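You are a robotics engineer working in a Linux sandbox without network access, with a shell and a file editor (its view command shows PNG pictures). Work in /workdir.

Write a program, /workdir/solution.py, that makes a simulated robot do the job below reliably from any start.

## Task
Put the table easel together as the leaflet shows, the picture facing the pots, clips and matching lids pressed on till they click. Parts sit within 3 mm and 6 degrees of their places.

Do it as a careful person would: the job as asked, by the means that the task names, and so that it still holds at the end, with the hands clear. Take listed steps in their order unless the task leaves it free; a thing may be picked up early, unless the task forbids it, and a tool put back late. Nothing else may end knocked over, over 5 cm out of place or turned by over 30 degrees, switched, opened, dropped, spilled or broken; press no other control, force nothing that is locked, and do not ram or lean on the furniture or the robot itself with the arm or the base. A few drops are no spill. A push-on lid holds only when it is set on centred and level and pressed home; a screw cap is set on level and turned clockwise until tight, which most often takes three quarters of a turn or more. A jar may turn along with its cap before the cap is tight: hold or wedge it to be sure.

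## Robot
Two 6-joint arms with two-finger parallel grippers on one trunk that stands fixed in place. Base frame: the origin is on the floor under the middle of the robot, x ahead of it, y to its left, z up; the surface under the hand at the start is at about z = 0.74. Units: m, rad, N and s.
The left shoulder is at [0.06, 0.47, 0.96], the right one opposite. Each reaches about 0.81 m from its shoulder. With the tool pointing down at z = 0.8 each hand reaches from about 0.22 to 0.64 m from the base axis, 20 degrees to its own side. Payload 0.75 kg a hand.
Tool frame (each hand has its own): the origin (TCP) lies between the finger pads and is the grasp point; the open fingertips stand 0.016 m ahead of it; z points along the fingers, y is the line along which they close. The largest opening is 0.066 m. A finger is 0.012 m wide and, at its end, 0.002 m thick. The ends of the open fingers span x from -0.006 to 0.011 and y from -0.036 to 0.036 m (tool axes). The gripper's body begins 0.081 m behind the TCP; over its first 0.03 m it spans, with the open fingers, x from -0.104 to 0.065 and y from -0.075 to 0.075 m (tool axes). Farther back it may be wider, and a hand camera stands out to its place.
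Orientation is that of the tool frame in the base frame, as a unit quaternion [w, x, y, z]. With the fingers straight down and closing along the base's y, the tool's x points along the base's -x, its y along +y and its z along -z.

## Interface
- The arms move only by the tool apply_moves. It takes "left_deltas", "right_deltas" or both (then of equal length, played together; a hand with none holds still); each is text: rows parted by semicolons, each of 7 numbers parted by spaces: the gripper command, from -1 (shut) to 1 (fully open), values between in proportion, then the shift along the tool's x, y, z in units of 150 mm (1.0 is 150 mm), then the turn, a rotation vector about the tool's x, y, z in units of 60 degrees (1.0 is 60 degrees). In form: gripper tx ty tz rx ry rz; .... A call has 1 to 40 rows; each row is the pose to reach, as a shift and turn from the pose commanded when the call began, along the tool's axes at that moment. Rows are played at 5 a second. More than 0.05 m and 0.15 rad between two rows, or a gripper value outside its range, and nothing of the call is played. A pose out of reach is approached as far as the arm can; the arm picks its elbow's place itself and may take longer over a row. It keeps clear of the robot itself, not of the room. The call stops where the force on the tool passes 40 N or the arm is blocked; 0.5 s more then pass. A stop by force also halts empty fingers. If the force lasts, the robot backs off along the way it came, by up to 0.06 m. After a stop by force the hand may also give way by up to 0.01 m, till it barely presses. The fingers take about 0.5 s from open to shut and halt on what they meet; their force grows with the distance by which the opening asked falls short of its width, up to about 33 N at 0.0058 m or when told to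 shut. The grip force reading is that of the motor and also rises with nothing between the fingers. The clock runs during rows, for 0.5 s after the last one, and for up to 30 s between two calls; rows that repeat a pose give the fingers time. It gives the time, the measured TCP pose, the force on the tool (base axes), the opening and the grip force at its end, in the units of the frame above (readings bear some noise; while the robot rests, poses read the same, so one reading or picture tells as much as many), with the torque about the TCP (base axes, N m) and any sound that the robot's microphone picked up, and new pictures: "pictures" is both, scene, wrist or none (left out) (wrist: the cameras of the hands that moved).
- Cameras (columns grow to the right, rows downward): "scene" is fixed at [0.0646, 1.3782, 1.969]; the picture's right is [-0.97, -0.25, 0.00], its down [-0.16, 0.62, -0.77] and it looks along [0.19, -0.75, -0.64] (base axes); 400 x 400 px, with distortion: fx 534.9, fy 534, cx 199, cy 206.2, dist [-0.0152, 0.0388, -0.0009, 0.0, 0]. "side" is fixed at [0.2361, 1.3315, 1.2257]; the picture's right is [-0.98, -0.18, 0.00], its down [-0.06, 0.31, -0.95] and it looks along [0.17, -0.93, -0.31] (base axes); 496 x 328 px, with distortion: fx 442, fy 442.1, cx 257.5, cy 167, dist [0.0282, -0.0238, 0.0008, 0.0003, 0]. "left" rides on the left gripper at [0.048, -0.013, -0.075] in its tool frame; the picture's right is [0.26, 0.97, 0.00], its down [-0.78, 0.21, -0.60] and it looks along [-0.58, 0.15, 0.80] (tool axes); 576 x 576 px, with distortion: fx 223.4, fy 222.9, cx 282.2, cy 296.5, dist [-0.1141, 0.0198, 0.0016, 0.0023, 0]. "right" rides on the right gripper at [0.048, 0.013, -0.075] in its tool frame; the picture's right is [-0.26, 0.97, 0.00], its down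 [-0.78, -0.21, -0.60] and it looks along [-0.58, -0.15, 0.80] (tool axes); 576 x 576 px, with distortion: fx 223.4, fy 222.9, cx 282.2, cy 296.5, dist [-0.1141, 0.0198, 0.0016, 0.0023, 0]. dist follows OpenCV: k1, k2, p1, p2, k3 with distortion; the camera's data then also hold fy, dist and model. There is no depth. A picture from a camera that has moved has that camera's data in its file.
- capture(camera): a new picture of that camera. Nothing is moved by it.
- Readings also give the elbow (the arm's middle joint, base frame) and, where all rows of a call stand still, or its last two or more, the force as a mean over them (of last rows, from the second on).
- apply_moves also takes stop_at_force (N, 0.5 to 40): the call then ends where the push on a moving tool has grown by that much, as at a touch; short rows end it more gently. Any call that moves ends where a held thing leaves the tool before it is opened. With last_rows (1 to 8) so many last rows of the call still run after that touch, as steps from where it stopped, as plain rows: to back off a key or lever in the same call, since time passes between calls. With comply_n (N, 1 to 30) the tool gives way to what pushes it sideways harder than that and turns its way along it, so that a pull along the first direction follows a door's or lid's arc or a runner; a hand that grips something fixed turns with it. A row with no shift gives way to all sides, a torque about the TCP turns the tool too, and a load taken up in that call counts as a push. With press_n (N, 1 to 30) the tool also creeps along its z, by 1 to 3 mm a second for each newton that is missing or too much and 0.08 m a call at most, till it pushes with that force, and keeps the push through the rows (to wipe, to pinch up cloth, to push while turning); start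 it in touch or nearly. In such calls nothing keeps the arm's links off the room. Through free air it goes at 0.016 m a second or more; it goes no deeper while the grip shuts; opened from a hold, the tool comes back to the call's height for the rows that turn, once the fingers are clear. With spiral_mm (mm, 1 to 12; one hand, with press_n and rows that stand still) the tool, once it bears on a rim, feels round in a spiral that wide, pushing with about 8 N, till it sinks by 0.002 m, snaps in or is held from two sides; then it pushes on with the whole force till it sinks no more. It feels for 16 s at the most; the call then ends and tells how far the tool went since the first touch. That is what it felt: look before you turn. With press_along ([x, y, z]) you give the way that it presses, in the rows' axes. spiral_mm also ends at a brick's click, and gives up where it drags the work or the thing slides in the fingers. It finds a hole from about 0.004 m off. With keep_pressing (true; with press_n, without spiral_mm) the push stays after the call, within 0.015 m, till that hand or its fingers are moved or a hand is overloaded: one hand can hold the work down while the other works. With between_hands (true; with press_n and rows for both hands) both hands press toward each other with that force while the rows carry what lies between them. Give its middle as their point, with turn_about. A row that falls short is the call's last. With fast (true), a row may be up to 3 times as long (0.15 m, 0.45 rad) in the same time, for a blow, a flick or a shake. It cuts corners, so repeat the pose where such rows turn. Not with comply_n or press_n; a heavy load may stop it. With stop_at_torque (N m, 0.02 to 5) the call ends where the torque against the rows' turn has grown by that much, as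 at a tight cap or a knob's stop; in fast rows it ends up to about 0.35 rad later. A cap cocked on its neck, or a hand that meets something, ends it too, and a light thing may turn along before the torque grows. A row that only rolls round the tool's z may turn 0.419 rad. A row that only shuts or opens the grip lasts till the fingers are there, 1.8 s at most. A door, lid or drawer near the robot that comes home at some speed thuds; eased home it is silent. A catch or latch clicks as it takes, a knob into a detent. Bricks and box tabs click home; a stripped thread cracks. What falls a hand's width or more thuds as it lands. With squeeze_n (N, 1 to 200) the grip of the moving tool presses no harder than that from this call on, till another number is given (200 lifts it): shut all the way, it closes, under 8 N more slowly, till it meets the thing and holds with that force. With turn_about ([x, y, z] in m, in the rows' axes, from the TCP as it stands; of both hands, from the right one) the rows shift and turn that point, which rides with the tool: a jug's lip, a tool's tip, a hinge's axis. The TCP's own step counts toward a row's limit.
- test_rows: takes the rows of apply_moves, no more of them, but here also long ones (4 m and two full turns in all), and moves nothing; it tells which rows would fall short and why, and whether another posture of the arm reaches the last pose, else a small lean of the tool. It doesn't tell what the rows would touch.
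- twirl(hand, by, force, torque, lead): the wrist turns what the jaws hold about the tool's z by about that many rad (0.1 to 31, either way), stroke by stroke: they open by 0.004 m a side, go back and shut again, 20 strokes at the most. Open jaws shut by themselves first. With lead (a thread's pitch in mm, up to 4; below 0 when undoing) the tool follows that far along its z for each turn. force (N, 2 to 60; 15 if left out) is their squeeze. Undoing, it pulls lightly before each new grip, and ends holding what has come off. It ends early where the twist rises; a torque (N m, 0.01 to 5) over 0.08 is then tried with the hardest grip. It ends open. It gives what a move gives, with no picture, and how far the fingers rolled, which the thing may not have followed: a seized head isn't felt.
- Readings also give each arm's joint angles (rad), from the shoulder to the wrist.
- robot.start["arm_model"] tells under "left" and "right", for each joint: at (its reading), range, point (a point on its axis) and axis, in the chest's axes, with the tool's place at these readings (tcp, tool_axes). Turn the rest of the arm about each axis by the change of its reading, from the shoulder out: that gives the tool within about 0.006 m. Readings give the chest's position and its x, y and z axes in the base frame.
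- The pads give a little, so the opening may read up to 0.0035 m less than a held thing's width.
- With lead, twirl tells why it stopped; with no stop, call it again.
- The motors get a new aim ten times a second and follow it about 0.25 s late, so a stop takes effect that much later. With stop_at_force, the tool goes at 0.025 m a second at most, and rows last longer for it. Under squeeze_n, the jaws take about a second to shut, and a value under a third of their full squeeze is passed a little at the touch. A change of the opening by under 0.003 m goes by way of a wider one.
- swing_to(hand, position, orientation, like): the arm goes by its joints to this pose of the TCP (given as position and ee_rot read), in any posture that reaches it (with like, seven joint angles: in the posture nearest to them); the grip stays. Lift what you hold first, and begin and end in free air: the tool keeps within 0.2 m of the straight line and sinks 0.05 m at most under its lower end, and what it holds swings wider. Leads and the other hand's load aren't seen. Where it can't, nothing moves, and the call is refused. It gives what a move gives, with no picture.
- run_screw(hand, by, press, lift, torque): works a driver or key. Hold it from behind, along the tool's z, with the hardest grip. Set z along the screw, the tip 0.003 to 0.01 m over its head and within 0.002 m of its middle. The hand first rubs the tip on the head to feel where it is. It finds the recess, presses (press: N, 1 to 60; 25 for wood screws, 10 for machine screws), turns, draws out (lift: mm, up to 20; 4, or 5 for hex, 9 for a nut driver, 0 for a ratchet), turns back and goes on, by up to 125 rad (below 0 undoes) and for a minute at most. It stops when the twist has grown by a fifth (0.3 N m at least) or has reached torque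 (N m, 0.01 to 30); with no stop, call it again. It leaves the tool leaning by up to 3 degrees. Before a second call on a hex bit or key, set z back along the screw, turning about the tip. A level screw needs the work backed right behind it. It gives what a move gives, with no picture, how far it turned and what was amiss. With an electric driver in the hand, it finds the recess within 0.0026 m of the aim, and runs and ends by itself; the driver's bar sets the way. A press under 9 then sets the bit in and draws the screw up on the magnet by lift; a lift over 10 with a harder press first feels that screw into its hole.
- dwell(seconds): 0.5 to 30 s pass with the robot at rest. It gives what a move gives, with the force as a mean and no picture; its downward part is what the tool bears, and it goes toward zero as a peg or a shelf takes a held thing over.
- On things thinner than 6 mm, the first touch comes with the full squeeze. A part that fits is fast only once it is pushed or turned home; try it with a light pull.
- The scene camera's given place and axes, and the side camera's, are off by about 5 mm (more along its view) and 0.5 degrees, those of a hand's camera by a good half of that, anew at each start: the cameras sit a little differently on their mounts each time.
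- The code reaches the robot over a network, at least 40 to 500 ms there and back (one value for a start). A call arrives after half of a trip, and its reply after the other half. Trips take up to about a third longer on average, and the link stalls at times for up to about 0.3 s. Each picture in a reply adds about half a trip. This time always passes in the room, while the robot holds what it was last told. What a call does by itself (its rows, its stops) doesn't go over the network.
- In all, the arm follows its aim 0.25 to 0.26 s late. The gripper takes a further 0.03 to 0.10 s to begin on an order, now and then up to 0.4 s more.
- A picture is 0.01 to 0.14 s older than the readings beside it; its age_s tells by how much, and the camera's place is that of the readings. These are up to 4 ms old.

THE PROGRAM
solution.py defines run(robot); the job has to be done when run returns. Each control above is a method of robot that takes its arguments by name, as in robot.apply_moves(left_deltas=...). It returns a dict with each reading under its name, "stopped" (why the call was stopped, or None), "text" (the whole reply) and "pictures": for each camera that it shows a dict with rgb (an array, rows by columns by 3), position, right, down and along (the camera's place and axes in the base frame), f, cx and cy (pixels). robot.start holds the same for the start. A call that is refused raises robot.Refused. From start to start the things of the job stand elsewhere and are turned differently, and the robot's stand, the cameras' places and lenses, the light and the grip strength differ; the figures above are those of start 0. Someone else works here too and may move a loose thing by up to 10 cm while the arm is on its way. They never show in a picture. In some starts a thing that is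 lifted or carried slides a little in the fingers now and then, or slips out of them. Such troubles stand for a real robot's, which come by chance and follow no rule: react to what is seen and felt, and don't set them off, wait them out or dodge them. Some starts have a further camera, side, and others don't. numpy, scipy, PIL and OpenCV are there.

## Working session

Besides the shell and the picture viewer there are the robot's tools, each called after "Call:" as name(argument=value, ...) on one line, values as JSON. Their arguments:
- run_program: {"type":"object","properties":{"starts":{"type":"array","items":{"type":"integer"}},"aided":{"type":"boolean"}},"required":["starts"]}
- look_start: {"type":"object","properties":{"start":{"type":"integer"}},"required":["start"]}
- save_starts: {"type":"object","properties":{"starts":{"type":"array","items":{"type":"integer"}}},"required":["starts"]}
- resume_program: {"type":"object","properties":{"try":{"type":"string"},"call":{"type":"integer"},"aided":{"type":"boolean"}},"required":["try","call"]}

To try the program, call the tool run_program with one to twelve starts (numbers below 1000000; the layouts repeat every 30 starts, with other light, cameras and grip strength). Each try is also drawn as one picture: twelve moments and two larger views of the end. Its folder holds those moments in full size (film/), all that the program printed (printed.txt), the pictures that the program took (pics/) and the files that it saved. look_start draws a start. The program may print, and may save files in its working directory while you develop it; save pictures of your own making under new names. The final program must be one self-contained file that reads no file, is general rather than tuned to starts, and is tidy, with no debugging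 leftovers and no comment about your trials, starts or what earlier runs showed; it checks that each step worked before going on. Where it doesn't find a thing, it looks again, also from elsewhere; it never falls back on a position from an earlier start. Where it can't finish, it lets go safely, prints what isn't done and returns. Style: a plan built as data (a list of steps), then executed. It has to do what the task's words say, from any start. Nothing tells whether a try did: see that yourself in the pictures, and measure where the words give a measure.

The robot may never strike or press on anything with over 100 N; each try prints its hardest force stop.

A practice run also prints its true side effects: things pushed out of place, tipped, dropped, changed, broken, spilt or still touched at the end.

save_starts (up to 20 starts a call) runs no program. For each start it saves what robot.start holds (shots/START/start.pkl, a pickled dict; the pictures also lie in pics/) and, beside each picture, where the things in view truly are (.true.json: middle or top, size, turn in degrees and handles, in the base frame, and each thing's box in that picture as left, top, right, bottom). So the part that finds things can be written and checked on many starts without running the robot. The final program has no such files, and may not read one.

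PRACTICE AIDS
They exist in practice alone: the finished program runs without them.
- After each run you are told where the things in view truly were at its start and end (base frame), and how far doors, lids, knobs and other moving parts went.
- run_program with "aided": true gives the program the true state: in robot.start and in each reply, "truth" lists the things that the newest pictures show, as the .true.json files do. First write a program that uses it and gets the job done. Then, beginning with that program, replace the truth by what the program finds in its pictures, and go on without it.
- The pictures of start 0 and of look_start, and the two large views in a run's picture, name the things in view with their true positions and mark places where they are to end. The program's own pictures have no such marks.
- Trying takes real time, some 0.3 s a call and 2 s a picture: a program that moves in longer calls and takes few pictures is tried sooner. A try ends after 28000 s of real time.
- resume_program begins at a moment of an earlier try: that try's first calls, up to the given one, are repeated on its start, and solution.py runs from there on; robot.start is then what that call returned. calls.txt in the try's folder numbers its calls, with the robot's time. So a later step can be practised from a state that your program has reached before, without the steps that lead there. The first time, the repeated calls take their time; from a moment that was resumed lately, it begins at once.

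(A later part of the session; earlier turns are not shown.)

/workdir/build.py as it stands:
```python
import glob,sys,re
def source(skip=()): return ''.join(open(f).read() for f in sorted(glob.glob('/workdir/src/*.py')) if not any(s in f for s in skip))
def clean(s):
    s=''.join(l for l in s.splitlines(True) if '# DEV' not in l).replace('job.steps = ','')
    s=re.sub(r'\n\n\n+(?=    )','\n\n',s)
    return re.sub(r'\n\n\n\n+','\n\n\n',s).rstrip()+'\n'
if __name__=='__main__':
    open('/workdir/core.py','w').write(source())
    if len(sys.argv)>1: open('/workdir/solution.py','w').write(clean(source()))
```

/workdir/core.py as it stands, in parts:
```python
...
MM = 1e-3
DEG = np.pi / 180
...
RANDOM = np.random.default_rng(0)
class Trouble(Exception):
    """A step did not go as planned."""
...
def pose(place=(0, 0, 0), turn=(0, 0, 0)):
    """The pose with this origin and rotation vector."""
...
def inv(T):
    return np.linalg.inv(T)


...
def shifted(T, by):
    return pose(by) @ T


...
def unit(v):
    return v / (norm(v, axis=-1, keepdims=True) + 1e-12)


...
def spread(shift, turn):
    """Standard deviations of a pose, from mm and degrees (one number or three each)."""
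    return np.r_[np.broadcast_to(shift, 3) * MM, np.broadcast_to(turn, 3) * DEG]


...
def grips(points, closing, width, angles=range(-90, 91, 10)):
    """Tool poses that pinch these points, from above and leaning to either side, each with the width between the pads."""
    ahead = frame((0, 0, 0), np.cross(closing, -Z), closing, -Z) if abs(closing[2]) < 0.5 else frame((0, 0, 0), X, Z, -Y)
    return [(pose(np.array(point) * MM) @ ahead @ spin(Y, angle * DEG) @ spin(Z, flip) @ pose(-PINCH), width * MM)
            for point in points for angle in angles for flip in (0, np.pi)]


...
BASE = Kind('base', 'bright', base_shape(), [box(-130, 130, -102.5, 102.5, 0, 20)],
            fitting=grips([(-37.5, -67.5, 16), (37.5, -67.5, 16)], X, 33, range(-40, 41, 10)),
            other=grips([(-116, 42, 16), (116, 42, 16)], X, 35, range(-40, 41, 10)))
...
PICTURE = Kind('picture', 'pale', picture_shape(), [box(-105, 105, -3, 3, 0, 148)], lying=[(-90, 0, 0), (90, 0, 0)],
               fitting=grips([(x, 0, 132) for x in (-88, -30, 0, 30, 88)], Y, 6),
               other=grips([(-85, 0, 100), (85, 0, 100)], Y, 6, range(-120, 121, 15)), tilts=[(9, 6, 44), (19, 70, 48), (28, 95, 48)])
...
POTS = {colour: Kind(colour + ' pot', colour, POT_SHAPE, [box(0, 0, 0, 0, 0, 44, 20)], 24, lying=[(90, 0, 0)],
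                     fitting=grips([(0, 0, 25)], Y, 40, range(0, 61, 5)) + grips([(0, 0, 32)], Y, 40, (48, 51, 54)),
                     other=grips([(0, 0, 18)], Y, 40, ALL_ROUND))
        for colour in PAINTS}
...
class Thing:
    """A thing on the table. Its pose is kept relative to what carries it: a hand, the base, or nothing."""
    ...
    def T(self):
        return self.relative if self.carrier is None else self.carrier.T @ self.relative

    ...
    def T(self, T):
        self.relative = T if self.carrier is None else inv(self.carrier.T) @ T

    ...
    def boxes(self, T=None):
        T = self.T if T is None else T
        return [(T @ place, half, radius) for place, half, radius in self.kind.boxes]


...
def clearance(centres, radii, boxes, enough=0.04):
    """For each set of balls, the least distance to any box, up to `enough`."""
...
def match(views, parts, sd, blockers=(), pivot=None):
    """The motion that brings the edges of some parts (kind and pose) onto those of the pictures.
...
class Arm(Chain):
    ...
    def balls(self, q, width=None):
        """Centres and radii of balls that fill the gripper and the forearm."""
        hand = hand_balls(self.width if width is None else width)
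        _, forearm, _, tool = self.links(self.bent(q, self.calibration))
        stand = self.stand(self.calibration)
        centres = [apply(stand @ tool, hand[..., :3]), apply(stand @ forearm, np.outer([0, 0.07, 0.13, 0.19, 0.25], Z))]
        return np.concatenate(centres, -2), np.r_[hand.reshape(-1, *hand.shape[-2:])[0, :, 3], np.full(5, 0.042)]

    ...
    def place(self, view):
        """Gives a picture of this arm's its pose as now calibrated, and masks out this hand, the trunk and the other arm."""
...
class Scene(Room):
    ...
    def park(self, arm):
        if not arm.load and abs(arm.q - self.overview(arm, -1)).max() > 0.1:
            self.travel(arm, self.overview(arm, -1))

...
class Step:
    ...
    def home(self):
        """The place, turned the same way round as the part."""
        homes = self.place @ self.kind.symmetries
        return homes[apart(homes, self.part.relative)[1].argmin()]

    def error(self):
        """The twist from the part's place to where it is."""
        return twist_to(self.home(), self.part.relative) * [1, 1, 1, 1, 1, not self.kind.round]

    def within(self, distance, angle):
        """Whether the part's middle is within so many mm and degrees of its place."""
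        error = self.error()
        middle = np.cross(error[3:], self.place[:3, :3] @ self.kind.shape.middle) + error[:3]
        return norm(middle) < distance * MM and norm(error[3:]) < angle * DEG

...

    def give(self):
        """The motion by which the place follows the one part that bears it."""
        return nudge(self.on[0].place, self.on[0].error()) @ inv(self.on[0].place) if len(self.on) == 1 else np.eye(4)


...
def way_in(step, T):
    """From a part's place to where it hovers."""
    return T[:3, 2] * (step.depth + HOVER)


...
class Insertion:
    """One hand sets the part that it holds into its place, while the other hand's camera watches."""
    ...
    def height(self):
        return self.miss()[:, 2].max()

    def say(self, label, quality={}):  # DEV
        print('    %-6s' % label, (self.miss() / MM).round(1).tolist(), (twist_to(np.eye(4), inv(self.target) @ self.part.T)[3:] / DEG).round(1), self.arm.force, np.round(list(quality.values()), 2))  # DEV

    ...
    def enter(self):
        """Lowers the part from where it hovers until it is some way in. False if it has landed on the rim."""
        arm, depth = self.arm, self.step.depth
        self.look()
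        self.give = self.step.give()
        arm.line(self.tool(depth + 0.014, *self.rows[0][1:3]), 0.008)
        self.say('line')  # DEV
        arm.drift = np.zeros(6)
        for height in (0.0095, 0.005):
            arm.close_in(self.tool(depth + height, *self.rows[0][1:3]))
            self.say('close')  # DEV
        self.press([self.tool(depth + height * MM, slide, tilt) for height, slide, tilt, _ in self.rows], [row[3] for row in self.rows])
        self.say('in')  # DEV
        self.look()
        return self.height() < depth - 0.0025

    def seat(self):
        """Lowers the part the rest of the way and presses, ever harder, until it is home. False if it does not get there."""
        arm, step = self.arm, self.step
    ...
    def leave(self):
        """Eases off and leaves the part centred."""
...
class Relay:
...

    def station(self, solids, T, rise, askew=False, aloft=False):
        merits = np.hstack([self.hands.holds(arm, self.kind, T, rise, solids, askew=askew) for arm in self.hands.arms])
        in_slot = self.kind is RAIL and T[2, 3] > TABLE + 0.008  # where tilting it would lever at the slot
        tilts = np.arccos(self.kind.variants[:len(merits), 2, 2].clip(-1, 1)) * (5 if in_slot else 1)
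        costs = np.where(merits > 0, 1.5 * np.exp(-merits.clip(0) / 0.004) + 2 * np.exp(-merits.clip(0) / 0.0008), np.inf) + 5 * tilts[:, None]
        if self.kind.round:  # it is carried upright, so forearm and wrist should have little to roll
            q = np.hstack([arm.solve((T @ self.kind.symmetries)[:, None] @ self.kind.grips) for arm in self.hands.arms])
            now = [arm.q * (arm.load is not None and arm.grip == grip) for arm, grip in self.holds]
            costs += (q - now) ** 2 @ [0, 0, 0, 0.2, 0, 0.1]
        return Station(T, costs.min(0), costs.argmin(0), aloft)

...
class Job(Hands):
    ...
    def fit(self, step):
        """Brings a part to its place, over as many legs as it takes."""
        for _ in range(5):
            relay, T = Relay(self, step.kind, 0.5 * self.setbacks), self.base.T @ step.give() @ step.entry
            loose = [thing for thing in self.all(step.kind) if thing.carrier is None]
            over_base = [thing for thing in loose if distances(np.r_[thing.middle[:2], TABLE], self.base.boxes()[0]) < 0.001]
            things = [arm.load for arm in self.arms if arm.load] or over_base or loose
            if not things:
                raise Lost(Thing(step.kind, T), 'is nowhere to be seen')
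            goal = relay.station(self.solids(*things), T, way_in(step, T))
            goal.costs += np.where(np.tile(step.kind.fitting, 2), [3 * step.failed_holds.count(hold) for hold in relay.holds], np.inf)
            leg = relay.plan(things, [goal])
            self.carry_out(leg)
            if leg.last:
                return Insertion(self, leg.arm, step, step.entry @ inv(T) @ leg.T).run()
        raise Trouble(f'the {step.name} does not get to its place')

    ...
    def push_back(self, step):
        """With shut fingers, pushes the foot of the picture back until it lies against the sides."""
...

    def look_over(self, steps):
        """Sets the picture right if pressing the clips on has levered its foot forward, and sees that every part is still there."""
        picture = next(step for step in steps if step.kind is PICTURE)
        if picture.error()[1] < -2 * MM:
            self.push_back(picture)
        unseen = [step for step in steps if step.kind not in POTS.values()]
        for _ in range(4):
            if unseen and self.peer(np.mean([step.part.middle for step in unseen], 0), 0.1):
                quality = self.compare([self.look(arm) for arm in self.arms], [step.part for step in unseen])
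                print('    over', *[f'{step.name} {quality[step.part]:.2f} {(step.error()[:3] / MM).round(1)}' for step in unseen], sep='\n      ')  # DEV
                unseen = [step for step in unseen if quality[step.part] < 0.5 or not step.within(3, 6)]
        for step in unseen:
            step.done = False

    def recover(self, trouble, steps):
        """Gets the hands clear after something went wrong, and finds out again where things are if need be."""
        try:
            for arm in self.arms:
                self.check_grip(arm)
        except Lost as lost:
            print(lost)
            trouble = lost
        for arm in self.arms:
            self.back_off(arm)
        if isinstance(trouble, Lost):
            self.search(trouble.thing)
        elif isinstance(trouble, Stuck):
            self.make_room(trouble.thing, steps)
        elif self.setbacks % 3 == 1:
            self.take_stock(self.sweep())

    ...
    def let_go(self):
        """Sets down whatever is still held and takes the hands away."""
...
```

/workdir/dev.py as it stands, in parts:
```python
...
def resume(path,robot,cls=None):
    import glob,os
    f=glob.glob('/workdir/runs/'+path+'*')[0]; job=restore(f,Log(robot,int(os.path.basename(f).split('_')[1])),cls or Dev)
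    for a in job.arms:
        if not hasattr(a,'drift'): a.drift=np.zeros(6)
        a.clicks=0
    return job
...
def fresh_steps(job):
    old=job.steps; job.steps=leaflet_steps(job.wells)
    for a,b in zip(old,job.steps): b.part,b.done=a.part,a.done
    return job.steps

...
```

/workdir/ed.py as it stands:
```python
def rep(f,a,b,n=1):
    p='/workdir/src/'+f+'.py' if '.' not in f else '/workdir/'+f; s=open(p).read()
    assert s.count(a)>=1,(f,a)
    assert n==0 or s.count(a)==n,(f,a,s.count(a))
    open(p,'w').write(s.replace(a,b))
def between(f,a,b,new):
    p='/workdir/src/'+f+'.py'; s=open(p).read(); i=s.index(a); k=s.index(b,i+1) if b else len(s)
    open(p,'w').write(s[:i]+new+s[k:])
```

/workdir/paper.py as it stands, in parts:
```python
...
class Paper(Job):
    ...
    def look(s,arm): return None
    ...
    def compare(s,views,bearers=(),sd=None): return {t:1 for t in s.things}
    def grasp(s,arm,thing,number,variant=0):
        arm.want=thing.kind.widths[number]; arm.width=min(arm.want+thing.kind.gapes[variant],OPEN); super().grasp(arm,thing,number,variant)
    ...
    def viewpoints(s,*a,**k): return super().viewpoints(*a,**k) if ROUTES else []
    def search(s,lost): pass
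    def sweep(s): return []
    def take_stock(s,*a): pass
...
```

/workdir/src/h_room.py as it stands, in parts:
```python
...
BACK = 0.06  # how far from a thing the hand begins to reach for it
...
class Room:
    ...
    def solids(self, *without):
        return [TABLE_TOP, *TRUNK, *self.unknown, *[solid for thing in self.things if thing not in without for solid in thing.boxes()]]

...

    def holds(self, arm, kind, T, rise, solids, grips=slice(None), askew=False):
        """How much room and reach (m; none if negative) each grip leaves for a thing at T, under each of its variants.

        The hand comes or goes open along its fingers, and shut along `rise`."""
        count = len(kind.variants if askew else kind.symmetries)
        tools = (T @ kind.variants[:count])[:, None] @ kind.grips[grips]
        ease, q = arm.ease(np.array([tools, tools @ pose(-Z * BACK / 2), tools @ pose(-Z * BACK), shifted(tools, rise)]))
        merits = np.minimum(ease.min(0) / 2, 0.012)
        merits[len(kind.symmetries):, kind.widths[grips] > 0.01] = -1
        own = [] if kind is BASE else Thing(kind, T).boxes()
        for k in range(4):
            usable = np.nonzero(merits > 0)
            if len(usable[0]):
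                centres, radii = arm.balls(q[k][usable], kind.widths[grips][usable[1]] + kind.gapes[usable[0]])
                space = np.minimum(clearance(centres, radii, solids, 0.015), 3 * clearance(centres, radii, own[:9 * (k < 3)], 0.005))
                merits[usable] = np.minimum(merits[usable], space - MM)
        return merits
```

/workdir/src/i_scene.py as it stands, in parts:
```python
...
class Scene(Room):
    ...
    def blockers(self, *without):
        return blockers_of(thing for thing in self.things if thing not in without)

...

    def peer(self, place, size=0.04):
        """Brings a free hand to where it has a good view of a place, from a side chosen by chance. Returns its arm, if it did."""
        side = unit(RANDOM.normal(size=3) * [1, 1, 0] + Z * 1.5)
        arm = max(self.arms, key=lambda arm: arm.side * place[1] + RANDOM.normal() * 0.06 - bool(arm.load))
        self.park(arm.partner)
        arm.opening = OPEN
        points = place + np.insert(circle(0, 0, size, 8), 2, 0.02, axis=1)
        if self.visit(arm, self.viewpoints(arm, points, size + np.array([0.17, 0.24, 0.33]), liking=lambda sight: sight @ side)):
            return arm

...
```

View /workdir/v/a.png

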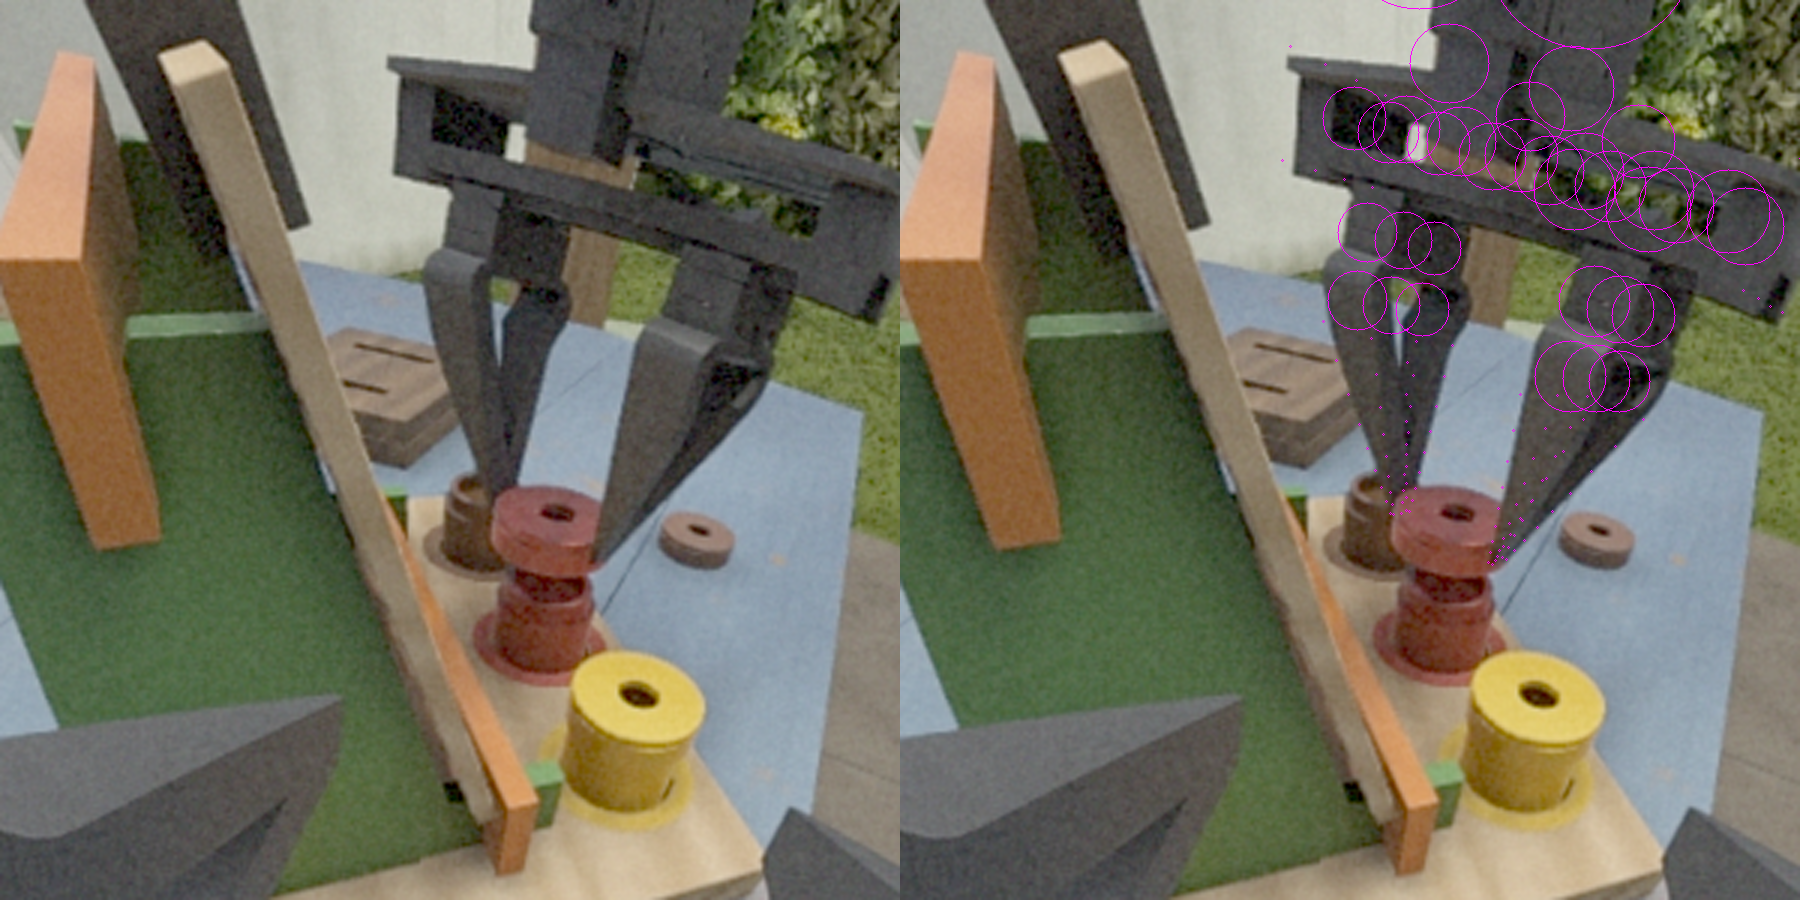

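```bash
cd /workdir; cat src/f_match.py src/e_view.py
```

```text
# ---------------------------------------------------------------- fitting shapes to pictures

def edge_points(view, kind, T, blockers, origin):
    """A thing's edge points in a picture, without those that could be mixed up with a parallel edge close by: their
    pixels and normals, which lie on its rim, and how far each moves along its normal per twist about an origin."""
    index, pixels, normals, rim = view.outline(kind.shape, T, blockers)
    i, j = cKDTree(pixels).query_pairs(4.5, output_type='ndarray').T
    gap = abs(dot(pixels[i] - pixels[j], normals[i]))
    close = (gap > 0.5) & (gap < 2.8) & (abs(dot(normals[i], normals[j])) > 0.95)
    keep = rim | ~np.isin(np.arange(len(index)), np.r_[i[close], j[close]])
    points, pixels, normals = apply(T, kind.shape.points[index[keep]]), pixels[keep], normals[keep]
    slope = np.stack([dot(view.project(points + axis * 1e-6) - pixels, normals) * 1e6 for axis in np.eye(3)], 1)
    return pixels, normals, rim[keep], np.hstack([slope, np.cross(points - origin, slope)])


def search(slopes, exact, strength, sd, count=240):
    """The twist under which most edge points meet an edge of the picture.

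    Many guesses each pair one point after another with an edge, taking next a point that they are still unsure
    of; now and then the guesses that fit all points best replace the others."""
    reach = (strength.shape[1] - 1) / 4
    twists, covariances = np.zeros((count, 6)), np.tile(np.diag(sd ** 2), (count, 1, 1))
    each, points = np.arange(count), np.arange(len(slopes))
    for blur in (5, 3.5, 2.5, 2):
        for _ in range(5):
            offered = RANDOM.integers(len(slopes), size=(count, 7))
            pulls = slopes[offered] @ covariances
            variances = dot(pulls, slopes[offered]) + 1.2
            best = each, variances.argmax(1)
            point, pull, variance = offered[best], pulls[best], variances[best][:, None]
            surprise = exact[point] - dot(slopes[point], twists)[:, None]
            odds = np.cumsum(strength[point] ** 2 * np.exp(-surprise ** 2 / variance / 2), 1)
            drawn = (odds < RANDOM.random((count, 1)) * (odds[:, -1:] + 0.08)).sum(1)
            gain = pull / variance * (drawn < odds.shape[1])[:, None]
            twists += gain * surprise[each, np.minimum(drawn, odds.shape[1] - 1)][:, None]
            covariances -= gain[:, :, None] * pull[:, None]
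        table = np.pad(strength, ((0, 0), (12, 12)))
        table = np.max([np.roll(table, k, 1) * np.exp(-(k / blur) ** 2) for k in range(-6, 7)], 0)
        columns = np.clip(np.rint((twists @ slopes.T + reach) * 2 + 12).astype(int), 0, table.shape[1] - 1)
        merit = table[points, columns].mean(1) - 0.004 * ((twists / sd) ** 2).sum(1)
        keep = np.argsort(-merit)[each % (count // 5)]
        twists, covariances = twists[keep], covariances[keep]
    return twists[0]


def match(views, parts, sd, blockers=(), pivot=None):
    """The motion that brings the edges of some parts (kind and pose) onto those of the pictures.

    It is sought within a few standard deviations, which hold in the pivot's frame, or else about the first part's origin."""
    start = pivot = pose(parts[0][1][:3, 3]) if pivot is None else pivot
    for scale in (1, 0.4, 0.16):
        motion = pivot @ inv(start)
        bodies = [(kind.shape, motion @ T) for kind, T in parts]
        seen = [(view, kind, edge_points(view, kind, motion @ T, [*blockers, *bodies[:k], *bodies[k + 1:]], pivot[:3, 3]))
                for view in views for k, (kind, T) in enumerate(parts)]
        slopes = np.vstack([points[3] for *_, points in seen]) @ np.kron(np.eye(2), pivot[:3, :3])
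        if len(slopes) < 10:
            break
        reach = min(2.2 * np.percentile(norm(slopes * sd * scale, axis=1), 80), 40) + 2
        if scale == 1 or reach > 5:
            peaks = [view.peaks(kind.colour, *points[:3], reach) for view, kind, points in seen if len(points[0])]
            pivot = pivot @ nudge(np.eye(4), search(slopes, *np.hstack(peaks), sd * scale))
    return pivot @ inv(start)


class Sighting:
    """A thing fitted to one picture from a pose that is nearly right: how well it fits, and what that tells about its pose."""

    def __init__(self, view, kind, T, sd, blockers=()):
        self.view, self.camera, self.T, self.quality, self.count = view, view.T, T, 0, 0
        for reach in (2.5, 1.6):
            pixels, normals, rim, slopes = edge_points(view, kind, self.T, blockers, self.T[:3, 3])
            if len(pixels) < 10:
                return
            exact, strength = view.peaks(kind.colour, pixels, normals, rim, reach)
            nearest = np.arange(len(pixels)), (strength * np.exp(-(exact / reach) ** 2)).argmax(1)
            offsets, strength, twist = exact[nearest], strength[nearest], np.zeros(6)
            for _ in range(4):
                weights = strength / (1 + ((offsets - slopes @ twist) * 3 / reach) ** 2)
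                information, pull = slopes.T * weights @ slopes, slopes.T * weights @ offsets
                twist = np.linalg.solve(information + np.diag(sd ** -2), pull + twist_to(self.T, T) / sd ** 2)
            self.T = nudge(self.T, twist)
        self.count = len(pixels)
        self.quality = np.mean(np.minimum(strength * 2, 1) * np.exp(-((offsets - slopes @ twist) / 1.1) ** 2))
        self.covariance = np.linalg.inv(information + np.diag(spread(100, 100) ** -2))
        self.best = self.covariance @ (pull - information @ twist)
        self.weigh(spread(0.05, 0.02))

    def weigh(self, slack):
        """Prepares `misfit` for a camera whose pose is unsure by so much."""
        lever = np.eye(6)
        lever[:3, 3:] = np.cross(self.T[:3, 3] - self.camera[:3, 3], np.eye(3))
        self.root = np.linalg.inv(np.linalg.cholesky(self.covariance + lever * slack ** 2 @ lever.T))
        return self

    def misfit(self, camera, T):
        """How far the picture disagrees with the camera and the thing being at these poses, in standard deviations."""
        return self.root @ (twist_to(self.T, self.camera @ inv(camera) @ T) - self.best)


def adjust(spreads, misfits):
    """The corrections, each about as large as its spread, under which the misfits are least."""
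    sd = np.array(spreads)
    fit = least_squares(lambda x: np.concatenate([x, *misfits(x.reshape(sd.shape) * sd)]), np.zeros(sd.size),
                        loss='soft_l1', f_scale=2, ftol=1e-3, max_nfev=15, x_scale=10)
    return fit.x.reshape(sd.shape) * sd


def locate(views, kind, T, sd, blockers=()):
    """The pose near T that fits several pictures best, its quality from 0 to 1, and how many edge points tell so."""
    found = match(views, [(kind, T)], sd, blockers) @ T
    slack = spread(1, 0.2)
    sightings = [Sighting(view, kind, found, np.minimum(sd, spread(1.5, 1)), blockers) for view in views]
    sightings = [sighting.weigh(slack) for sighting in sightings if sighting.count]
    if not sightings:
        return T, 0, 0
    counts = np.array([sighting.count for sighting in sightings])
    quality = np.average([sighting.quality for sighting in sightings], weights=np.sqrt(counts))
    twist, = adjust([sd], lambda x: [sighting.misfit(sighting.camera, nudge(T, x[0])) for sighting in sightings])
    return nudge(T, twist), quality, counts.sum()


# ---------------------------------------------------------------- pictures

TABLE_BLUE = np.array([130, 152, 178])
COLOURS = {  # hue (degrees), saturation and brightness, each from and to, in a light that makes the table TABLE_BLUE
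    'blue': ((195, 255), (0.1, 0.5), (-0.8, 1)),
    'green': ((97, 135), (0.3, 3), (-3, 0.3)),
    'yellow': ((70, 100), (0.3, 5), (-1.2, 1)),
    'orange': ((25, 66), (0.5, 4), (-1.3, 1)),
    'red': ((-15, 20), (0.3, 4), (-1.5, 1)),
    'brown': ((10, 60), (0.07, 0.8), (-1.6, 0)),
    'grey': ((170, 290), (0, 0.3), (-3, -0.45)),
    'dark': ((0, 360), (0, 0.4), (-4, -0.45)),
    'pale': ((10, 100), (0, 3), (-0.9, 1)),
    'bright': ((25, 100), (0, 0.7), (0, 1))}


def named_likeness(colour, levels):
    red, green, blue = np.moveaxis(levels, -1, 0)
    hues, saturations, brightnesses = COLOURS[colour]
    saturation, hue = np.hypot(red - green, green - blue), np.arctan2(green - blue, red - green) / DEG
    brightness = np.maximum(np.maximum(red, green), blue) - np.log(TABLE_BLUE[2], dtype=np.float32)
    off_hue = np.maximum(abs((hue - sum(hues) / 2 + 180) % 360 - 180) - (hues[1] - hues[0]) / 2, 0) * DEG
    beyond = lambda value, low, high: value - np.clip(value, low, high)
    return np.exp(-(off_hue * saturation / (0.03 + 0.06 * saturation)) ** 2 - (beyond(saturation, *saturations) / 0.07) ** 2
                  - (beyond(brightness, *brightnesses) / 0.12) ** 2)


class View:
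    """A picture with its camera's lens and pose."""

    def __init__(self, picture):
        self.rgb, self.T, self.blue = np.ascontiguousarray(picture['rgb']), np.eye(4), TABLE_BLUE
        self.focal = np.array([picture['f'], picture.get('fy', picture['f'])])
        self.centre = np.array([picture['cx'], picture['cy']]) - 0.7
        self.lens = np.array(picture['dist'], float)
        self.size = np.array(self.rgb.shape[1::-1])
        self.free = np.ones(self.rgb.shape[:2], np.uint8)

    def project(self, points, T=None):
        """Pixels of points; those behind the camera or far to its side land outside the picture."""
        T = self.T if T is None else T
        local = (points - T[:3, 3]) @ T[:3, :3]
        depth = np.maximum(local[..., 2], np.hypot(local[..., 0], local[..., 1]) / 2.5 + 1e-9)
        x, y = local[..., 0] / depth, local[..., 1] / depth
        k1, k2, p1, p2, k3 = self.lens
        r = x * x + y * y
        gain = 1 + r * (k1 + r * (k2 + r * k3))
        bent = [x * gain + 2 * p1 * x * y + p2 * (r + 2 * x * x), y * gain + p1 * (r + 2 * y * y) + 2 * p2 * x * y]
        return np.stack(bent, -1) * self.focal + self.centre

    def shows(self, pixels, border=4):
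        inside = ((pixels > border) & (pixels < self.size - 1 - border)).all(-1)
        column, row = np.moveaxis(np.where(inside[..., None], pixels + 0.5, 0).astype(int), -1, 0)
        return inside & (self.free[row, column] > 0)

    def colours(self, points):
        """The colours at those points that the picture shows, and which these are."""
        pixels = self.project(points)
        shown = self.shows(pixels)
        column, row = (pixels[shown] + 0.5).astype(int).T
        return self.rgb[row, column], shown

    def likeness(self, colour, rgb):
        """How much colours of this picture are like a named one, from 0 to 1; overexposed ones may be brighter than they read."""
        levels = np.log((np.maximum(rgb, 0, dtype=np.float32) + 4) * (TABLE_BLUE / (self.blue + 4)).astype(np.float32))
        likeness, clipped = named_likeness(colour, levels), (rgb > 249).any(-1)
        for more in ((0.3, 0.3, 0), (0.45, 0.15, 0), (0.15, 0.1, 0)):
            likeness[clipped] = np.maximum(likeness[clipped], named_likeness(colour, levels[clipped] + (rgb[clipped] > 249) * more))
        return likeness

    def outline(self, shape, T, blockers=(), spacing=4):
        """The visible edge points of a shape: their numbers, pixels, normals in the picture, and which lie on its rim."""
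        eye = apply(inv(T), self.T[:3, 3])[0]
        sight = eye - shape.points
        front, other = dot(shape.normals, sight) > 0, dot(shape.others, sight) > 0
        rim = (front != other) & shape.convex
        length = shape.lengths * norm(np.cross(shape.tangents, sight), axis=1) / dot(sight, sight) * self.focal[0]
        chosen = np.flatnonzero((rim | front & other & shape.sharp) & (shape.ranks < length / spacing))
        chosen = chosen[self.shows(self.project(apply(T, shape.points[chosen])))]
        for body, place in [(shape, T), *blockers]:
            local = apply(inv(place), np.vstack([self.T[:3, 3], apply(T, shape.points[chosen])]))
            chosen = chosen[~body.hides(local[0], local[1:])]
        points = shape.points[chosen]
        pixels = self.project(apply(T, points))
        along = unit(self.project(apply(T, points + shape.tangents[chosen] * 1e-5)) - pixels)
        normals = along[:, ::-1] * [1, -1]
        outward = np.cross(shape.tangents[chosen], sight[chosen])
        outward *= np.sign(dot(outward, shape.normals[chosen] + shape.others[chosen]))[:, None]
        normals[dot(normals, self.project(apply(T, points + outward * 1e-4)) - pixels) < 0] *= -1
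        past = points + unit(outward) * norm(sight[chosen], axis=1)[:, None] / self.focal[0]
        return chosen, pixels, normals, rim[chosen] & ~shape.hides(eye, eye + 3 * (past - eye))

    def peaks(self, colour, pixels, normals, rim, reach):
        """Edges along each normal, per half pixel: their exact offsets, and from 0 to 1 how well they suit a thing of this colour."""
        steps = np.arange(-np.ceil(reach) - 2, np.ceil(reach) + 2.1, 0.5)
        lines, across = pixels[:, None] + normals[:, None] * steps[:, None], normals[:, None, ::-1] * [1, -1]
        profiles = sum(cv2.remap(self.rgb, (lines + k * across).astype(np.float32), None, cv2.INTER_CUBIC,
                                 borderMode=cv2.BORDER_REPLICATE).astype(np.float32) for k in (-1, 0, 1)) / 3
        slope = norm(gaussian_filter1d(profiles, 1.3, axis=1, order=1), axis=2)[:, 3:-3] * 2
        before, here, after = slope[:, :-2], slope[:, 1:-1], slope[:, 2:]
        exact = steps[4:-4] + np.clip(0.25 * (before - after) / np.minimum(before - 2 * here + after, -1e-6), -0.3, 0.3)
        strength = ((here >= before) & (here > after) & (here > 3)) * here ** 2 / (here ** 2 + 45)
        if colour not in (None, 'pale', 'bright'):
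            likeness = self.likeness('dark' if colour == 'grey' else colour, profiles)
            inside, outside = np.maximum(likeness[:, :-8], likeness[:, 2:-6]), likeness[:, 8:]
            strength *= 0.25 + 0.75 * np.where(rim[:, None], inside * (1 - 0.4 * outside), np.maximum(inside, outside))
        return exact, strength

    def hide(self, points):
        """Takes the hull of these points out of what the picture shows."""
        pixels = self.project(points[(points - self.T[:3, 3]) @ self.T[:3, 2] > 0])
        if len(pixels) > 2:
            hull = cv2.convexHull(pixels.astype(np.int32))
            cv2.polylines(cv2.fillConvexPoly(self.free, hull, 0), [hull], True, 0, 9)

    def hide_balls(self, centres, radii):
        ranges = norm(centres - self.T[:3, 3], axis=1)
        ahead = (centres - self.T[:3, 3]) @ self.T[:3, 2] > 0.4 * ranges
        for pixel, radius in zip(self.project(centres[ahead]), (radii / ranges)[ahead] * self.focal[0]):
            cv2.circle(self.free, pixel.astype(int).tolist(), int(1.15 * radius) + 2, 0, -1)
```

```bash
cd /workdir; export OMP_NUM_THREADS=1 OPENBLAS_NUM_THREADS=1; cat > t12.py <<'E'
from ed import *
between('h_room',"    def holds(self",None,'''    def holds(self, arm, kind, T, rise, solids, grips=slice(None), askew=False, sways=()):
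        """How much room and reach (m; none if negative) each grip leaves for a thing at T, under each of its variants.

        The hand comes or goes open along its fingers, and shut along `rise`. It also needs room to sway the thing."""
        count = len(kind.variants if askew else kind.symmetries)
        tools, *swayed = [(T @ kind.variants[:count] @ sway)[:, None] @ kind.grips[grips] for sway in (np.eye(4), *sways)]
        ease, q = arm.ease(np.array([tools, tools @ pose(-Z * BACK / 2), tools @ pose(-Z * BACK), shifted(tools, rise), *swayed]))
        merits = np.minimum(ease[:4].min(0) / 2, 0.012)
        merits[len(kind.symmetries):, kind.widths[grips] > 0.01] = -1
        own = [] if kind is BASE else Thing(kind, T).boxes()
        for k in range(len(q)):
            usable = np.nonzero(merits > 0)
            if len(usable[0]):
                centres, radii = arm.balls(q[k][usable], kind.widths[grips][usable[1]] + kind.gapes[usable[0]])
                space = np.minimum(clearance(centres, radii, solids, 0.015), 3 * clearance(centres, radii, own[:9 * (k < 3)], 0.005))
                merits[usable] = np.minimum(merits[usable], space - MM)
        return merits


''')
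rep('k_relay',"""    def station(self, solids, T, rise, askew=False, aloft=False):
        merits = np.hstack([self.hands.holds(arm, self.kind, T, rise, solids, askew=askew) for arm in self.hands.arms])""",
"""    def station(self, solids, T, rise, aloft=False, **needs):
        merits = np.hstack([self.hands.holds(arm, self.kind, T, rise, solids, **needs) for arm in self.hands.arms])""")
rep('l_job',"goal = relay.station(self.solids(*things), T, way_in(step, T))","goal = relay.station(self.solids(*things), T, way_in(step, T), sways=step.sways())")
rep('j_plan','''    def give(self):''','''    def sways(self):
        """How far to either side the part may be slid and tilted while it is hooked in."""
        return [pose((0.005 * sign, 0, self.depth), Y * sign * 9 * DEG) for sign in (-1, 1) if self.hook]

    def give(self):''')
rep('k_insert',"""        self.say('in')  # DEV
        self.look()
        return self.height() < depth - 0.0025
""","""        self.say('in')  # DEV
        if self.step.clicks and arm.clicks:
            return True
        self.look()
        return self.height() < depth - 0.0025
""")
rep('i_scene','''    def peer(self, place, size=0.04):
        """Brings a free hand to where it has a good view of a place, from a side chosen by chance. Returns its arm, if it did."""
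        side = unit(RANDOM.normal(size=3) * [1, 1, 0] + Z * 1.5)
''','''    def peer(self, place, size=0.04, toward=Z * 1.5):
        """Brings a free hand to where it has a good view of a place, from a side chosen partly by chance. Returns its arm, if it did."""
        side = unit(RANDOM.normal(size=3) * [1, 1, 0] + toward)
''')
between('l_job',"    def look_over(self","    def recover(",'''    def centre(self, step):
        """Pinches the picture and slides it sideways to its place."""
        merits = np.array([self.holds(arm, PICTURE, step.part.T, Z * 0, self.solids(step.part), PICTURE.fitting)[0] for arm in self.arms])
        side, number = np.unravel_index((merits - 0.02 * abs(PICTURE.grips[PICTURE.fitting, 0, 3])).argmax(), merits.shape)
        if merits[side, number] <= 0:
            raise Trouble(f'no hand reaches the top of the {step.name}')
        self.grasp(self.arms[side], step.part, number)
        insertion = Insertion(self, self.arms[side], step, shifted(inv(self.base.T) @ step.part.T, -X * (inv(self.base.T) @ step.part.T)[0, 3]))
        insertion.look()
        insertion.leave()
        step.part.relative = step.place

    def face(self, step, steps):
        """Measures from the front how the picture lies, and takes the clips to have moved with it."""
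        part = step.part
        for _ in range(3):
            arm = self.peer(part.middle, 0.1, -5 * part.T[:3, 1])
            if arm:
                views, bearers = [self.look(arm)], [side.part for side in step.on]
                self.compare(views, bearers)
                part.T = match(views, [(PICTURE, part.T)], spread([8, 1, 0.5], 0.5), self.blockers(part), part.T) @ part.T
                for clip in [other for other in steps if step in other.on]:
                    clip.part.relative = clip.give() @ clip.home()
                quality = self.compare(views, [*bearers, part])[part]
                print('    face', round(quality, 2), (step.error() / spread(1, 1)).round(1))  # DEV
                if quality > 0.7:
                    return step.error()
        raise Trouble(f'the {step.name} cannot be made out')

    def look_over(self, steps):
        """Sets the picture right if later steps have shifted it, and sees that every part is still in its place."""
        picture = next(step for step in steps if step.kind is PICTURE)
        for _ in range(4):
            sideways, back = self.face(picture, steps)[:2]
            if abs(sideways) > 2 * MM:
                self.centre(picture)
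            elif back < -2 * MM:
                self.push_back(picture)
            else:
                break
        unseen = [step for step in steps if step.kind not in POTS.values()]
        for _ in range(4):
            if unseen and self.peer(np.mean([step.part.middle for step in unseen], 0), 0.1):
                quality = self.compare([self.look(arm) for arm in self.arms], [step.part for step in unseen])
                print('    over', *[f'{step.name} {quality[step.part]:.2f} {(step.error()[:3] / MM).round(1)}' for step in unseen], sep='\\n      ')  # DEV
                unseen = [step for step in unseen if quality[step.part] < 0.5 or not step.within(3, 6)]
        for step in unseen:
            step.done = False

''')
E
python3 t12.py; python3 build.py; tail -c 300 src/h_room.py | cat -A | tail -5; head -3 src/i_scene.py; timeout 500 python3 paper.py runs/036_start10/ck_285 10 0 2>&1 | grep -v "width\|left \["
```

```text
                space = np.minimum(clearance(centres, radii, solids, 0.015), 3 * clearance(centres, radii, own[:9 * (k < 3)], 0.005))$
                merits[usable] = np.minimum(merits[usable], space - MM)$
        return merits$
$
$
# ---------------------------------------------------------------- knowing where things are

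SWEEP = [((0.55, -0.42, 1.04), 10, 20, 0), ((0.52, -0.22, 1.0), 100, 25, -30), ((0.5, -0.16, 1.06), 10, 25, 0),
===== runs/036_start10/ck_285
red pot
  leg red pot [ 0.69 -0.09  0.74] right [ 0.  0. 32.] lean 54 variant 15 [0.4  0.   0.75] True None
brown pot
  leg brown pot [ 0.48 -0.32  0.74] right [ 0.  0. 25.] lean 10 variant 13 [ 0.44 -0.05  0.75] True None
yellow lid
  leg yellow lid [ 0.44 -0.15  0.74] right [0. 0. 8.] lean 15 variant 15 [0.35 0.06 0.78] True None
red lid
  leg red lid [ 0.46 -0.23  0.74] right [0. 0. 8.] lean 10 variant 14 [0.4  0.   0.78] True None
brown lid
  leg brown lid [ 0.35 -0.16  0.74] right [0. 0. 8.] lean 5 variant 15 [ 0.44 -0.05  0.78] True None
##### runs/036_start10/ck_285 not done [] 6s
===== 10
  base [0.52 0.08] 176 -> [0.44 0.06] -44 []
  slide left True 23 of 29
  base [0.48 0.06] -74 -> [0.44 0.06] -44 []
  slide left True 7 of 7
  base [0.44 0.06] -44 -> [0.44 0.06] -44 []
left side
  leg side [ 0.58 -0.18  0.76] right [ 0. 14. 50.] lean 50 variant 0 [0.39 0.14 0.75] True None
right side
  leg side [ 0.58 -0.25  0.76] right [ 0. 14. 75.] lean 40 variant 0 [0.52 0.01 0.75] True None
top rail
lower rail
picture
left clip
right clip
yellow pot
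  leg yellow pot [ 0.34 -0.24  0.74] right [ 0.  0. 25.] lean 10 variant 0 [0.34 0.06 0.75] True None
red pot
  leg red pot [ 0.69 -0.08  0.74] right [ 0.  0. 32.] lean 51 variant 15 [0.39 0.01 0.75] True None
brown pot
  leg brown pot [ 0.48 -0.32  0.74] right [ 0.  0. 25.] lean 5 variant 19 [ 0.45 -0.04  0.75] True None
yellow lid
  leg yellow lid [ 0.44 -0.15  0.74] right [0. 0. 8.] lean 10 variant 23 [0.34 0.06 0.78] True None
red lid
  leg red lid [ 0.46 -0.22  0.74] right [0. 0. 8.] lean 10 variant 13 [0.39 0.01 0.78] True None
brown lid
  leg brown lid [ 0.35 -0.16  0.74] right [0. 0. 8.] lean 5 variant 9 [ 0.45 -0.04  0.78] True None
the picture cannot be made out
the picture cannot be made out
the picture cannot be made out
the picture cannot be made out
the picture cannot be made out
the picture cannot be made out
the picture cannot be made out
the picture cannot be made out
the picture cannot be made out
##### 10 not done [] 26s
===== 0
  base [0.44 0.04] -92 -> [0.44 0.06] -52 []
  slide left True 9 of 9
  base [0.44 0.06] -52 -> [0.44 0.06] -52 []
left side
  leg side [ 0.5  -0.2   0.76] right [ 0. 14. 50.] lean 60 variant 0 [0.41 0.15 0.75] True None
right side
  leg side [ 0.51 -0.27  0.76] right [ 0. 13. 50.] lean 30 variant 0 [0.52 0.01 0.75] True None
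top rail
lower rail
picture
left clip
right clip
yellow pot
  leg yellow pot [ 0.67 -0.29  0.74] right [ 0.  0. 25.] lean 25 variant 12 [0.34 0.08 0.75] True None
red pot
  leg red pot [ 0.41 -0.14  0.74] right [ 0.  0. 25.] lean 10 variant 8 [0.38 0.02 0.75] True None
brown pot
  leg brown pot [ 0.39 -0.25  0.74] right [ 0.  0. 25.] lean 5 variant 15 [ 0.43 -0.04  0.75] True None
yellow lid
red lid
brown lid
  leg brown lid [ 0.28 -0.12  0.74] right [0. 0. 8.] lean 5 variant 3 [ 0.43 -0.04  0.78] True None
the picture cannot be made out
the picture cannot be made out
the picture cannot be made out
the picture cannot be made out
the picture cannot be made out
the picture cannot be made out
the picture cannot be made out
the picture cannot be made out
the picture cannot be made out
##### 0 not done [] 16s
```

```bash
cd /workdir; export OMP_NUM_THREADS=1 OPENBLAS_NUM_THREADS=1; cat > t12.py <<'E'
from ed import *
rep('paper.py',"    def search(s,lost): pass","    def search(s,lost): pass\n    def face(s,step,steps): return step.error()")
rep('l_job',"""        self.grasp(self.arms[side], step.part, number)
        insertion = Insertion(self, self.arms[side], step, shifted(inv(self.base.T) @ step.part.T, -X * (inv(self.base.T) @ step.part.T)[0, 3]))
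""","""        centred = shifted(step.part.relative, -X * step.error()[0])
        self.grasp(self.arms[side], step.part, number)
        insertion = Insertion(self, self.arms[side], step, centred)
""")
E
python3 t12.py; python3 build.py; ls runs/036_start{3,4,5,9}/ck*brown_lid*
cat > solution.py <<'E'
import sys; sys.path.insert(0,'/workdir')
from dev import *
def run(robot):
    job=resume('036_start3/ck_441',robot); steps=fresh_steps(job); job.setbacks=0
    pic=steps[4]; err=pic.error
    pic.error=lambda: err()+[0.011,0,0,0,0,0]
    job.centre(pic); del pic.error
    job.park(job.arms[0]); job.park(job.arms[1]); print('shifted at call',job.robot.n)
    job.look_over(steps); job.let_go(); print([s.name for s in steps if not s.done])
E
```

```text
runs/036_start3/ck_441_brown_lid.pkl
runs/036_start4/ck_409_brown_lid.pkl
runs/036_start5/ck_393_brown_lid.pkl
runs/036_start9/ck_388_brown_lid.pkl
```

Call:
resume_program(try="036_start3", call=441)

```text
start 3: the program crashed; ended at 887 s after 9 calls; force stops 0; side effects: ea panel is still touched; picture: runs/042_start3/film.png
truly, at the start (base frame, m): easel base middle [0.548, -0.072, 0.75], turned 169.0 degrees; green easel side middle [0.443, -0.395, 0.833], turned -80.0 degrees; green easel side middle [0.456, -0.464, 0.833], turned -80.0 degrees; orange cross rail middle [0.334, 0.307, 0.757], turned 78.0 degrees; orange cross rail middle [0.432, 0.231, 0.771], turned -112.0 degrees; picture board middle [0.529, 0.193, 0.828], turned -112.0 degrees; yellow paint pot middle [0.308, -0.35, 0.762], turned 30.0 degrees; red paint pot middle [0.526, -0.268, 0.762], turned -172.0 degrees; brown paint pot middle [0.389, -0.289, 0.762], turned -54.0 degrees; black picture clip middle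 [0.321, 0.053, 0.755], turned 118.0 degrees; black picture clip middle [0.346, 0.123, 0.755], turned 115.0 degrees; yellow pot lid middle [0.6, -0.305, 0.746], turned 49.0 degrees; red pot lid middle [0.342, -0.215, 0.746], turned 88.0 degrees; brown pot lid middle [0.357, -0.131, 0.746], turned 70.0 degrees; slotted block middle [0.46, -0.427, 0.755], turned -80.0 degrees; slotted rest middle [0.481, 0.212, 0.753], turned -112.0 degrees
truly, at the end (base frame, m): easel base middle [0.393, -0.115, 0.75], turned -82.0 degrees; green easel side middle [0.434, -0.2, 0.824], turned -82.0 degrees; green easel side middle [0.409, -0.021, 0.824], turned -82.0 degrees; orange cross rail middle [0.379, -0.116, 0.779], turned 98.0 degrees; orange cross rail middle [0.451, -0.106, 0.895], turned -82.0 degrees; picture board middle [0.409, -0.111, 0.856], turned -82.0 degrees; yellow paint pot middle [0.316, -0.05, 0.768], turned 87.0 degrees; red paint pot middle [0.325, -0.123, 0.768], turned -71.0 degrees; brown paint pot middle [0.337, -0.199, 0.768], turned 177.0 degrees; black picture clip middle [0.421, -0.048, 0.921], turned 98.0 degrees; black picture clip middle [0.437, -0.167, 0.921], turned 98.0 degrees; yellow pot lid middle [0.316, -0.05, 0.789], turned 41.0 degrees; red pot lid middle [0.325, -0.123, 0.789], turned -43.0 degrees; brown pot lid middle [0.337, -0.199, 0.789], turned 168.0 degrees; slotted block middle [0.46, -0.427, 0.755], turned -80.0 degrees; slotted rest middle [0.478, 0.213, 0.753], turned -112.0 degrees
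  #444 confirm picture True [ -1.2   2.5  -0.4 |  0.5   0.9  -0.2]
  #446 confirm picture True [  0.1   0.5   0.4 | -0.4  -0.1   0.2]
  width 0.0052
Traceback (most recent call last):
  File "solution.py", line 7, in run
    job.centre(pic); del pic.error
    ~~~~~~~~~~^^^^^
  File "/workdir/core.py", line 2195, in centre
    insertion.look()
    ~~~~~~~~~~~~~~^^
  File "/workdir/core.py", line 1838, in look
    quality = job.compare([job.look(self.arm), job.look(self.observer)], self.bearers, sd)
  File "/workdir/dev.py", line 54, in compare
    if s.verbose: save_views(s,views,'cmp_%03d.pkl'%s.robot.n)
                  ~~~~~~~~~~^^^^^^^^^^^^^^^^^^^^^^^^^^^^^^^^^^
  File "/workdir/dev.py", line 69, in save_views
    save(job,name); del job._views
    ~~~~^^^^^^^^^^
  File "/workdir/dev.py", line 14, in save
    with open(name,'wb') as f: P(f,job.robot).dump(job)
                               ~~~~~~~~~~~~~~~~~~~^^^^^
AttributeError: Can't get local object 'run.<locals>.<lambda>'
```

```bash
cd /workdir; sed -i 's/job.setbacks=0/job.setbacks=0; job.verbose=False/' solution.py
```

```text
(no output)
```

Call:
resume_program(try="036_start3", call=441)

```text
start 3: the program ran to its end; ended at 940 s after 35 calls; force stops 0; side effects: none; picture: runs/043_start3/film.png
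truly, at the start (base frame, m): easel base middle [0.548, -0.072, 0.75], turned 169.0 degrees; green easel side middle [0.443, -0.395, 0.833], turned -80.0 degrees; green easel side middle [0.456, -0.464, 0.833], turned -80.0 degrees; orange cross rail middle [0.334, 0.307, 0.757], turned 78.0 degrees; orange cross rail middle [0.432, 0.231, 0.771], turned -112.0 degrees; picture board middle [0.529, 0.193, 0.828], turned -112.0 degrees; yellow paint pot middle [0.308, -0.35, 0.762], turned 30.0 degrees; red paint pot middle [0.526, -0.268, 0.762], turned -172.0 degrees; brown paint pot middle [0.389, -0.289, 0.762], turned -54.0 degrees; black picture clip middle [0.321, 0.053, 0.755], turned 118.0 degrees; black picture clip middle [0.346, 0.123, 0.755], turned 115.0 degrees; yellow pot lid middle [0.6, -0.305, 0.746], turned 49.0 degrees; red pot lid middle [0.342, -0.215, 0.746], turned 88.0 degrees; brown pot lid middle [0.357, -0.131, 0.746], turned 70.0 degrees; slotted block middle [0.46, -0.427, 0.755], turned -80.0 degrees; slotted rest middle [0.481, 0.212, 0.753], turned -112.0 degrees
truly, at the end (base frame, m): easel base middle [0.393, -0.115, 0.75], turned -82.0 degrees; green easel side middle [0.434, -0.2, 0.823], turned -82.0 degrees; green easel side middle [0.409, -0.021, 0.823], turned -82.0 degrees; orange cross rail middle [0.379, -0.116, 0.779], turned 98.0 degrees; orange cross rail middle [0.451, -0.106, 0.895], turned -82.0 degrees; picture board middle [0.41, -0.113, 0.856], turned -82.0 degrees; yellow paint pot middle [0.316, -0.05, 0.768], turned 87.0 degrees; red paint pot middle [0.325, -0.123, 0.768], turned -71.0 degrees; brown paint pot middle [0.337, -0.199, 0.768], turned 177.0 degrees; black picture clip middle [0.421,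 -0.051, 0.921], turned 98.0 degrees; black picture clip middle [0.438, -0.17, 0.921], turned 98.0 degrees; yellow pot lid middle [0.316, -0.05, 0.789], turned 41.0 degrees; red pot lid middle [0.325, -0.123, 0.789], turned -43.0 degrees; brown pot lid middle [0.337, -0.199, 0.789], turned 168.0 degrees; slotted block middle [0.46, -0.427, 0.755], turned -80.0 degrees; slotted rest middle [0.478, 0.213, 0.753], turned -112.0 degrees
  width 0.0052
    look   [[9.2, -0.9, -1.2], [9.2, 1.0, -1.8]] [-1.2  0.2  0.6] [-12.4  -7.1  -5.8] [0.89 0.75 0.   0.89]
    ease   [[0.6, 0.5, -1.0], [0.6, 0.8, -1.3]] [0.2 0.1 0.1] [20.6 13.1  0.5] []
shifted at call 455
    face 0.89 [-10.6  -2.6  -0.6  -1.9   0.2   0.2]
  width 0.0052
    look   [[-10.2, -2.1, -0.2], [-10.2, -3.7, 0.9]] [-1.2 -0.3 -0.5] [-2.1 -0.2 -2. ] [0.92 0.78 0.55 0.85]
    ease   [[-1.1, -0.3, 0.7], [-1.1, -0.1, 0.6]] [-0.   0.   0.1] [-10.8  10.1   2.7] []
    ease   [[0.6, 0.3, -0.1], [0.6, -0.2, 0.6]] [ 0.2 -0.2 -0.2] [ 2.6 -0.4  3.5] []
    face 0.88 [ 0.5 -1.5 -0.6 -1.8  0.1  0.1]
    over
      left side 0.85 [-0.4 -0.1 -0.8]
      right side 0.80 [-0.3  1.  -1.2]
      top rail 0.79 [-0.4  0.5 -0.3]
      lower rail 0.76 [-0.   0.   0.2]
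      picture 0.88 [ 0.2 -3.6 -0.1]
      left clip 0.85 [ 0.7  0.7 -1.3]
      right clip 0.76 [ 0.5  0.6 -0.5]
      yellow lid 0.65 [0.2 0.8 0.3]
      red lid 0.69 [-0.8 -0.1  0.2]
      brown lid 0.68 [0.  0.6 0.1]
[]
```

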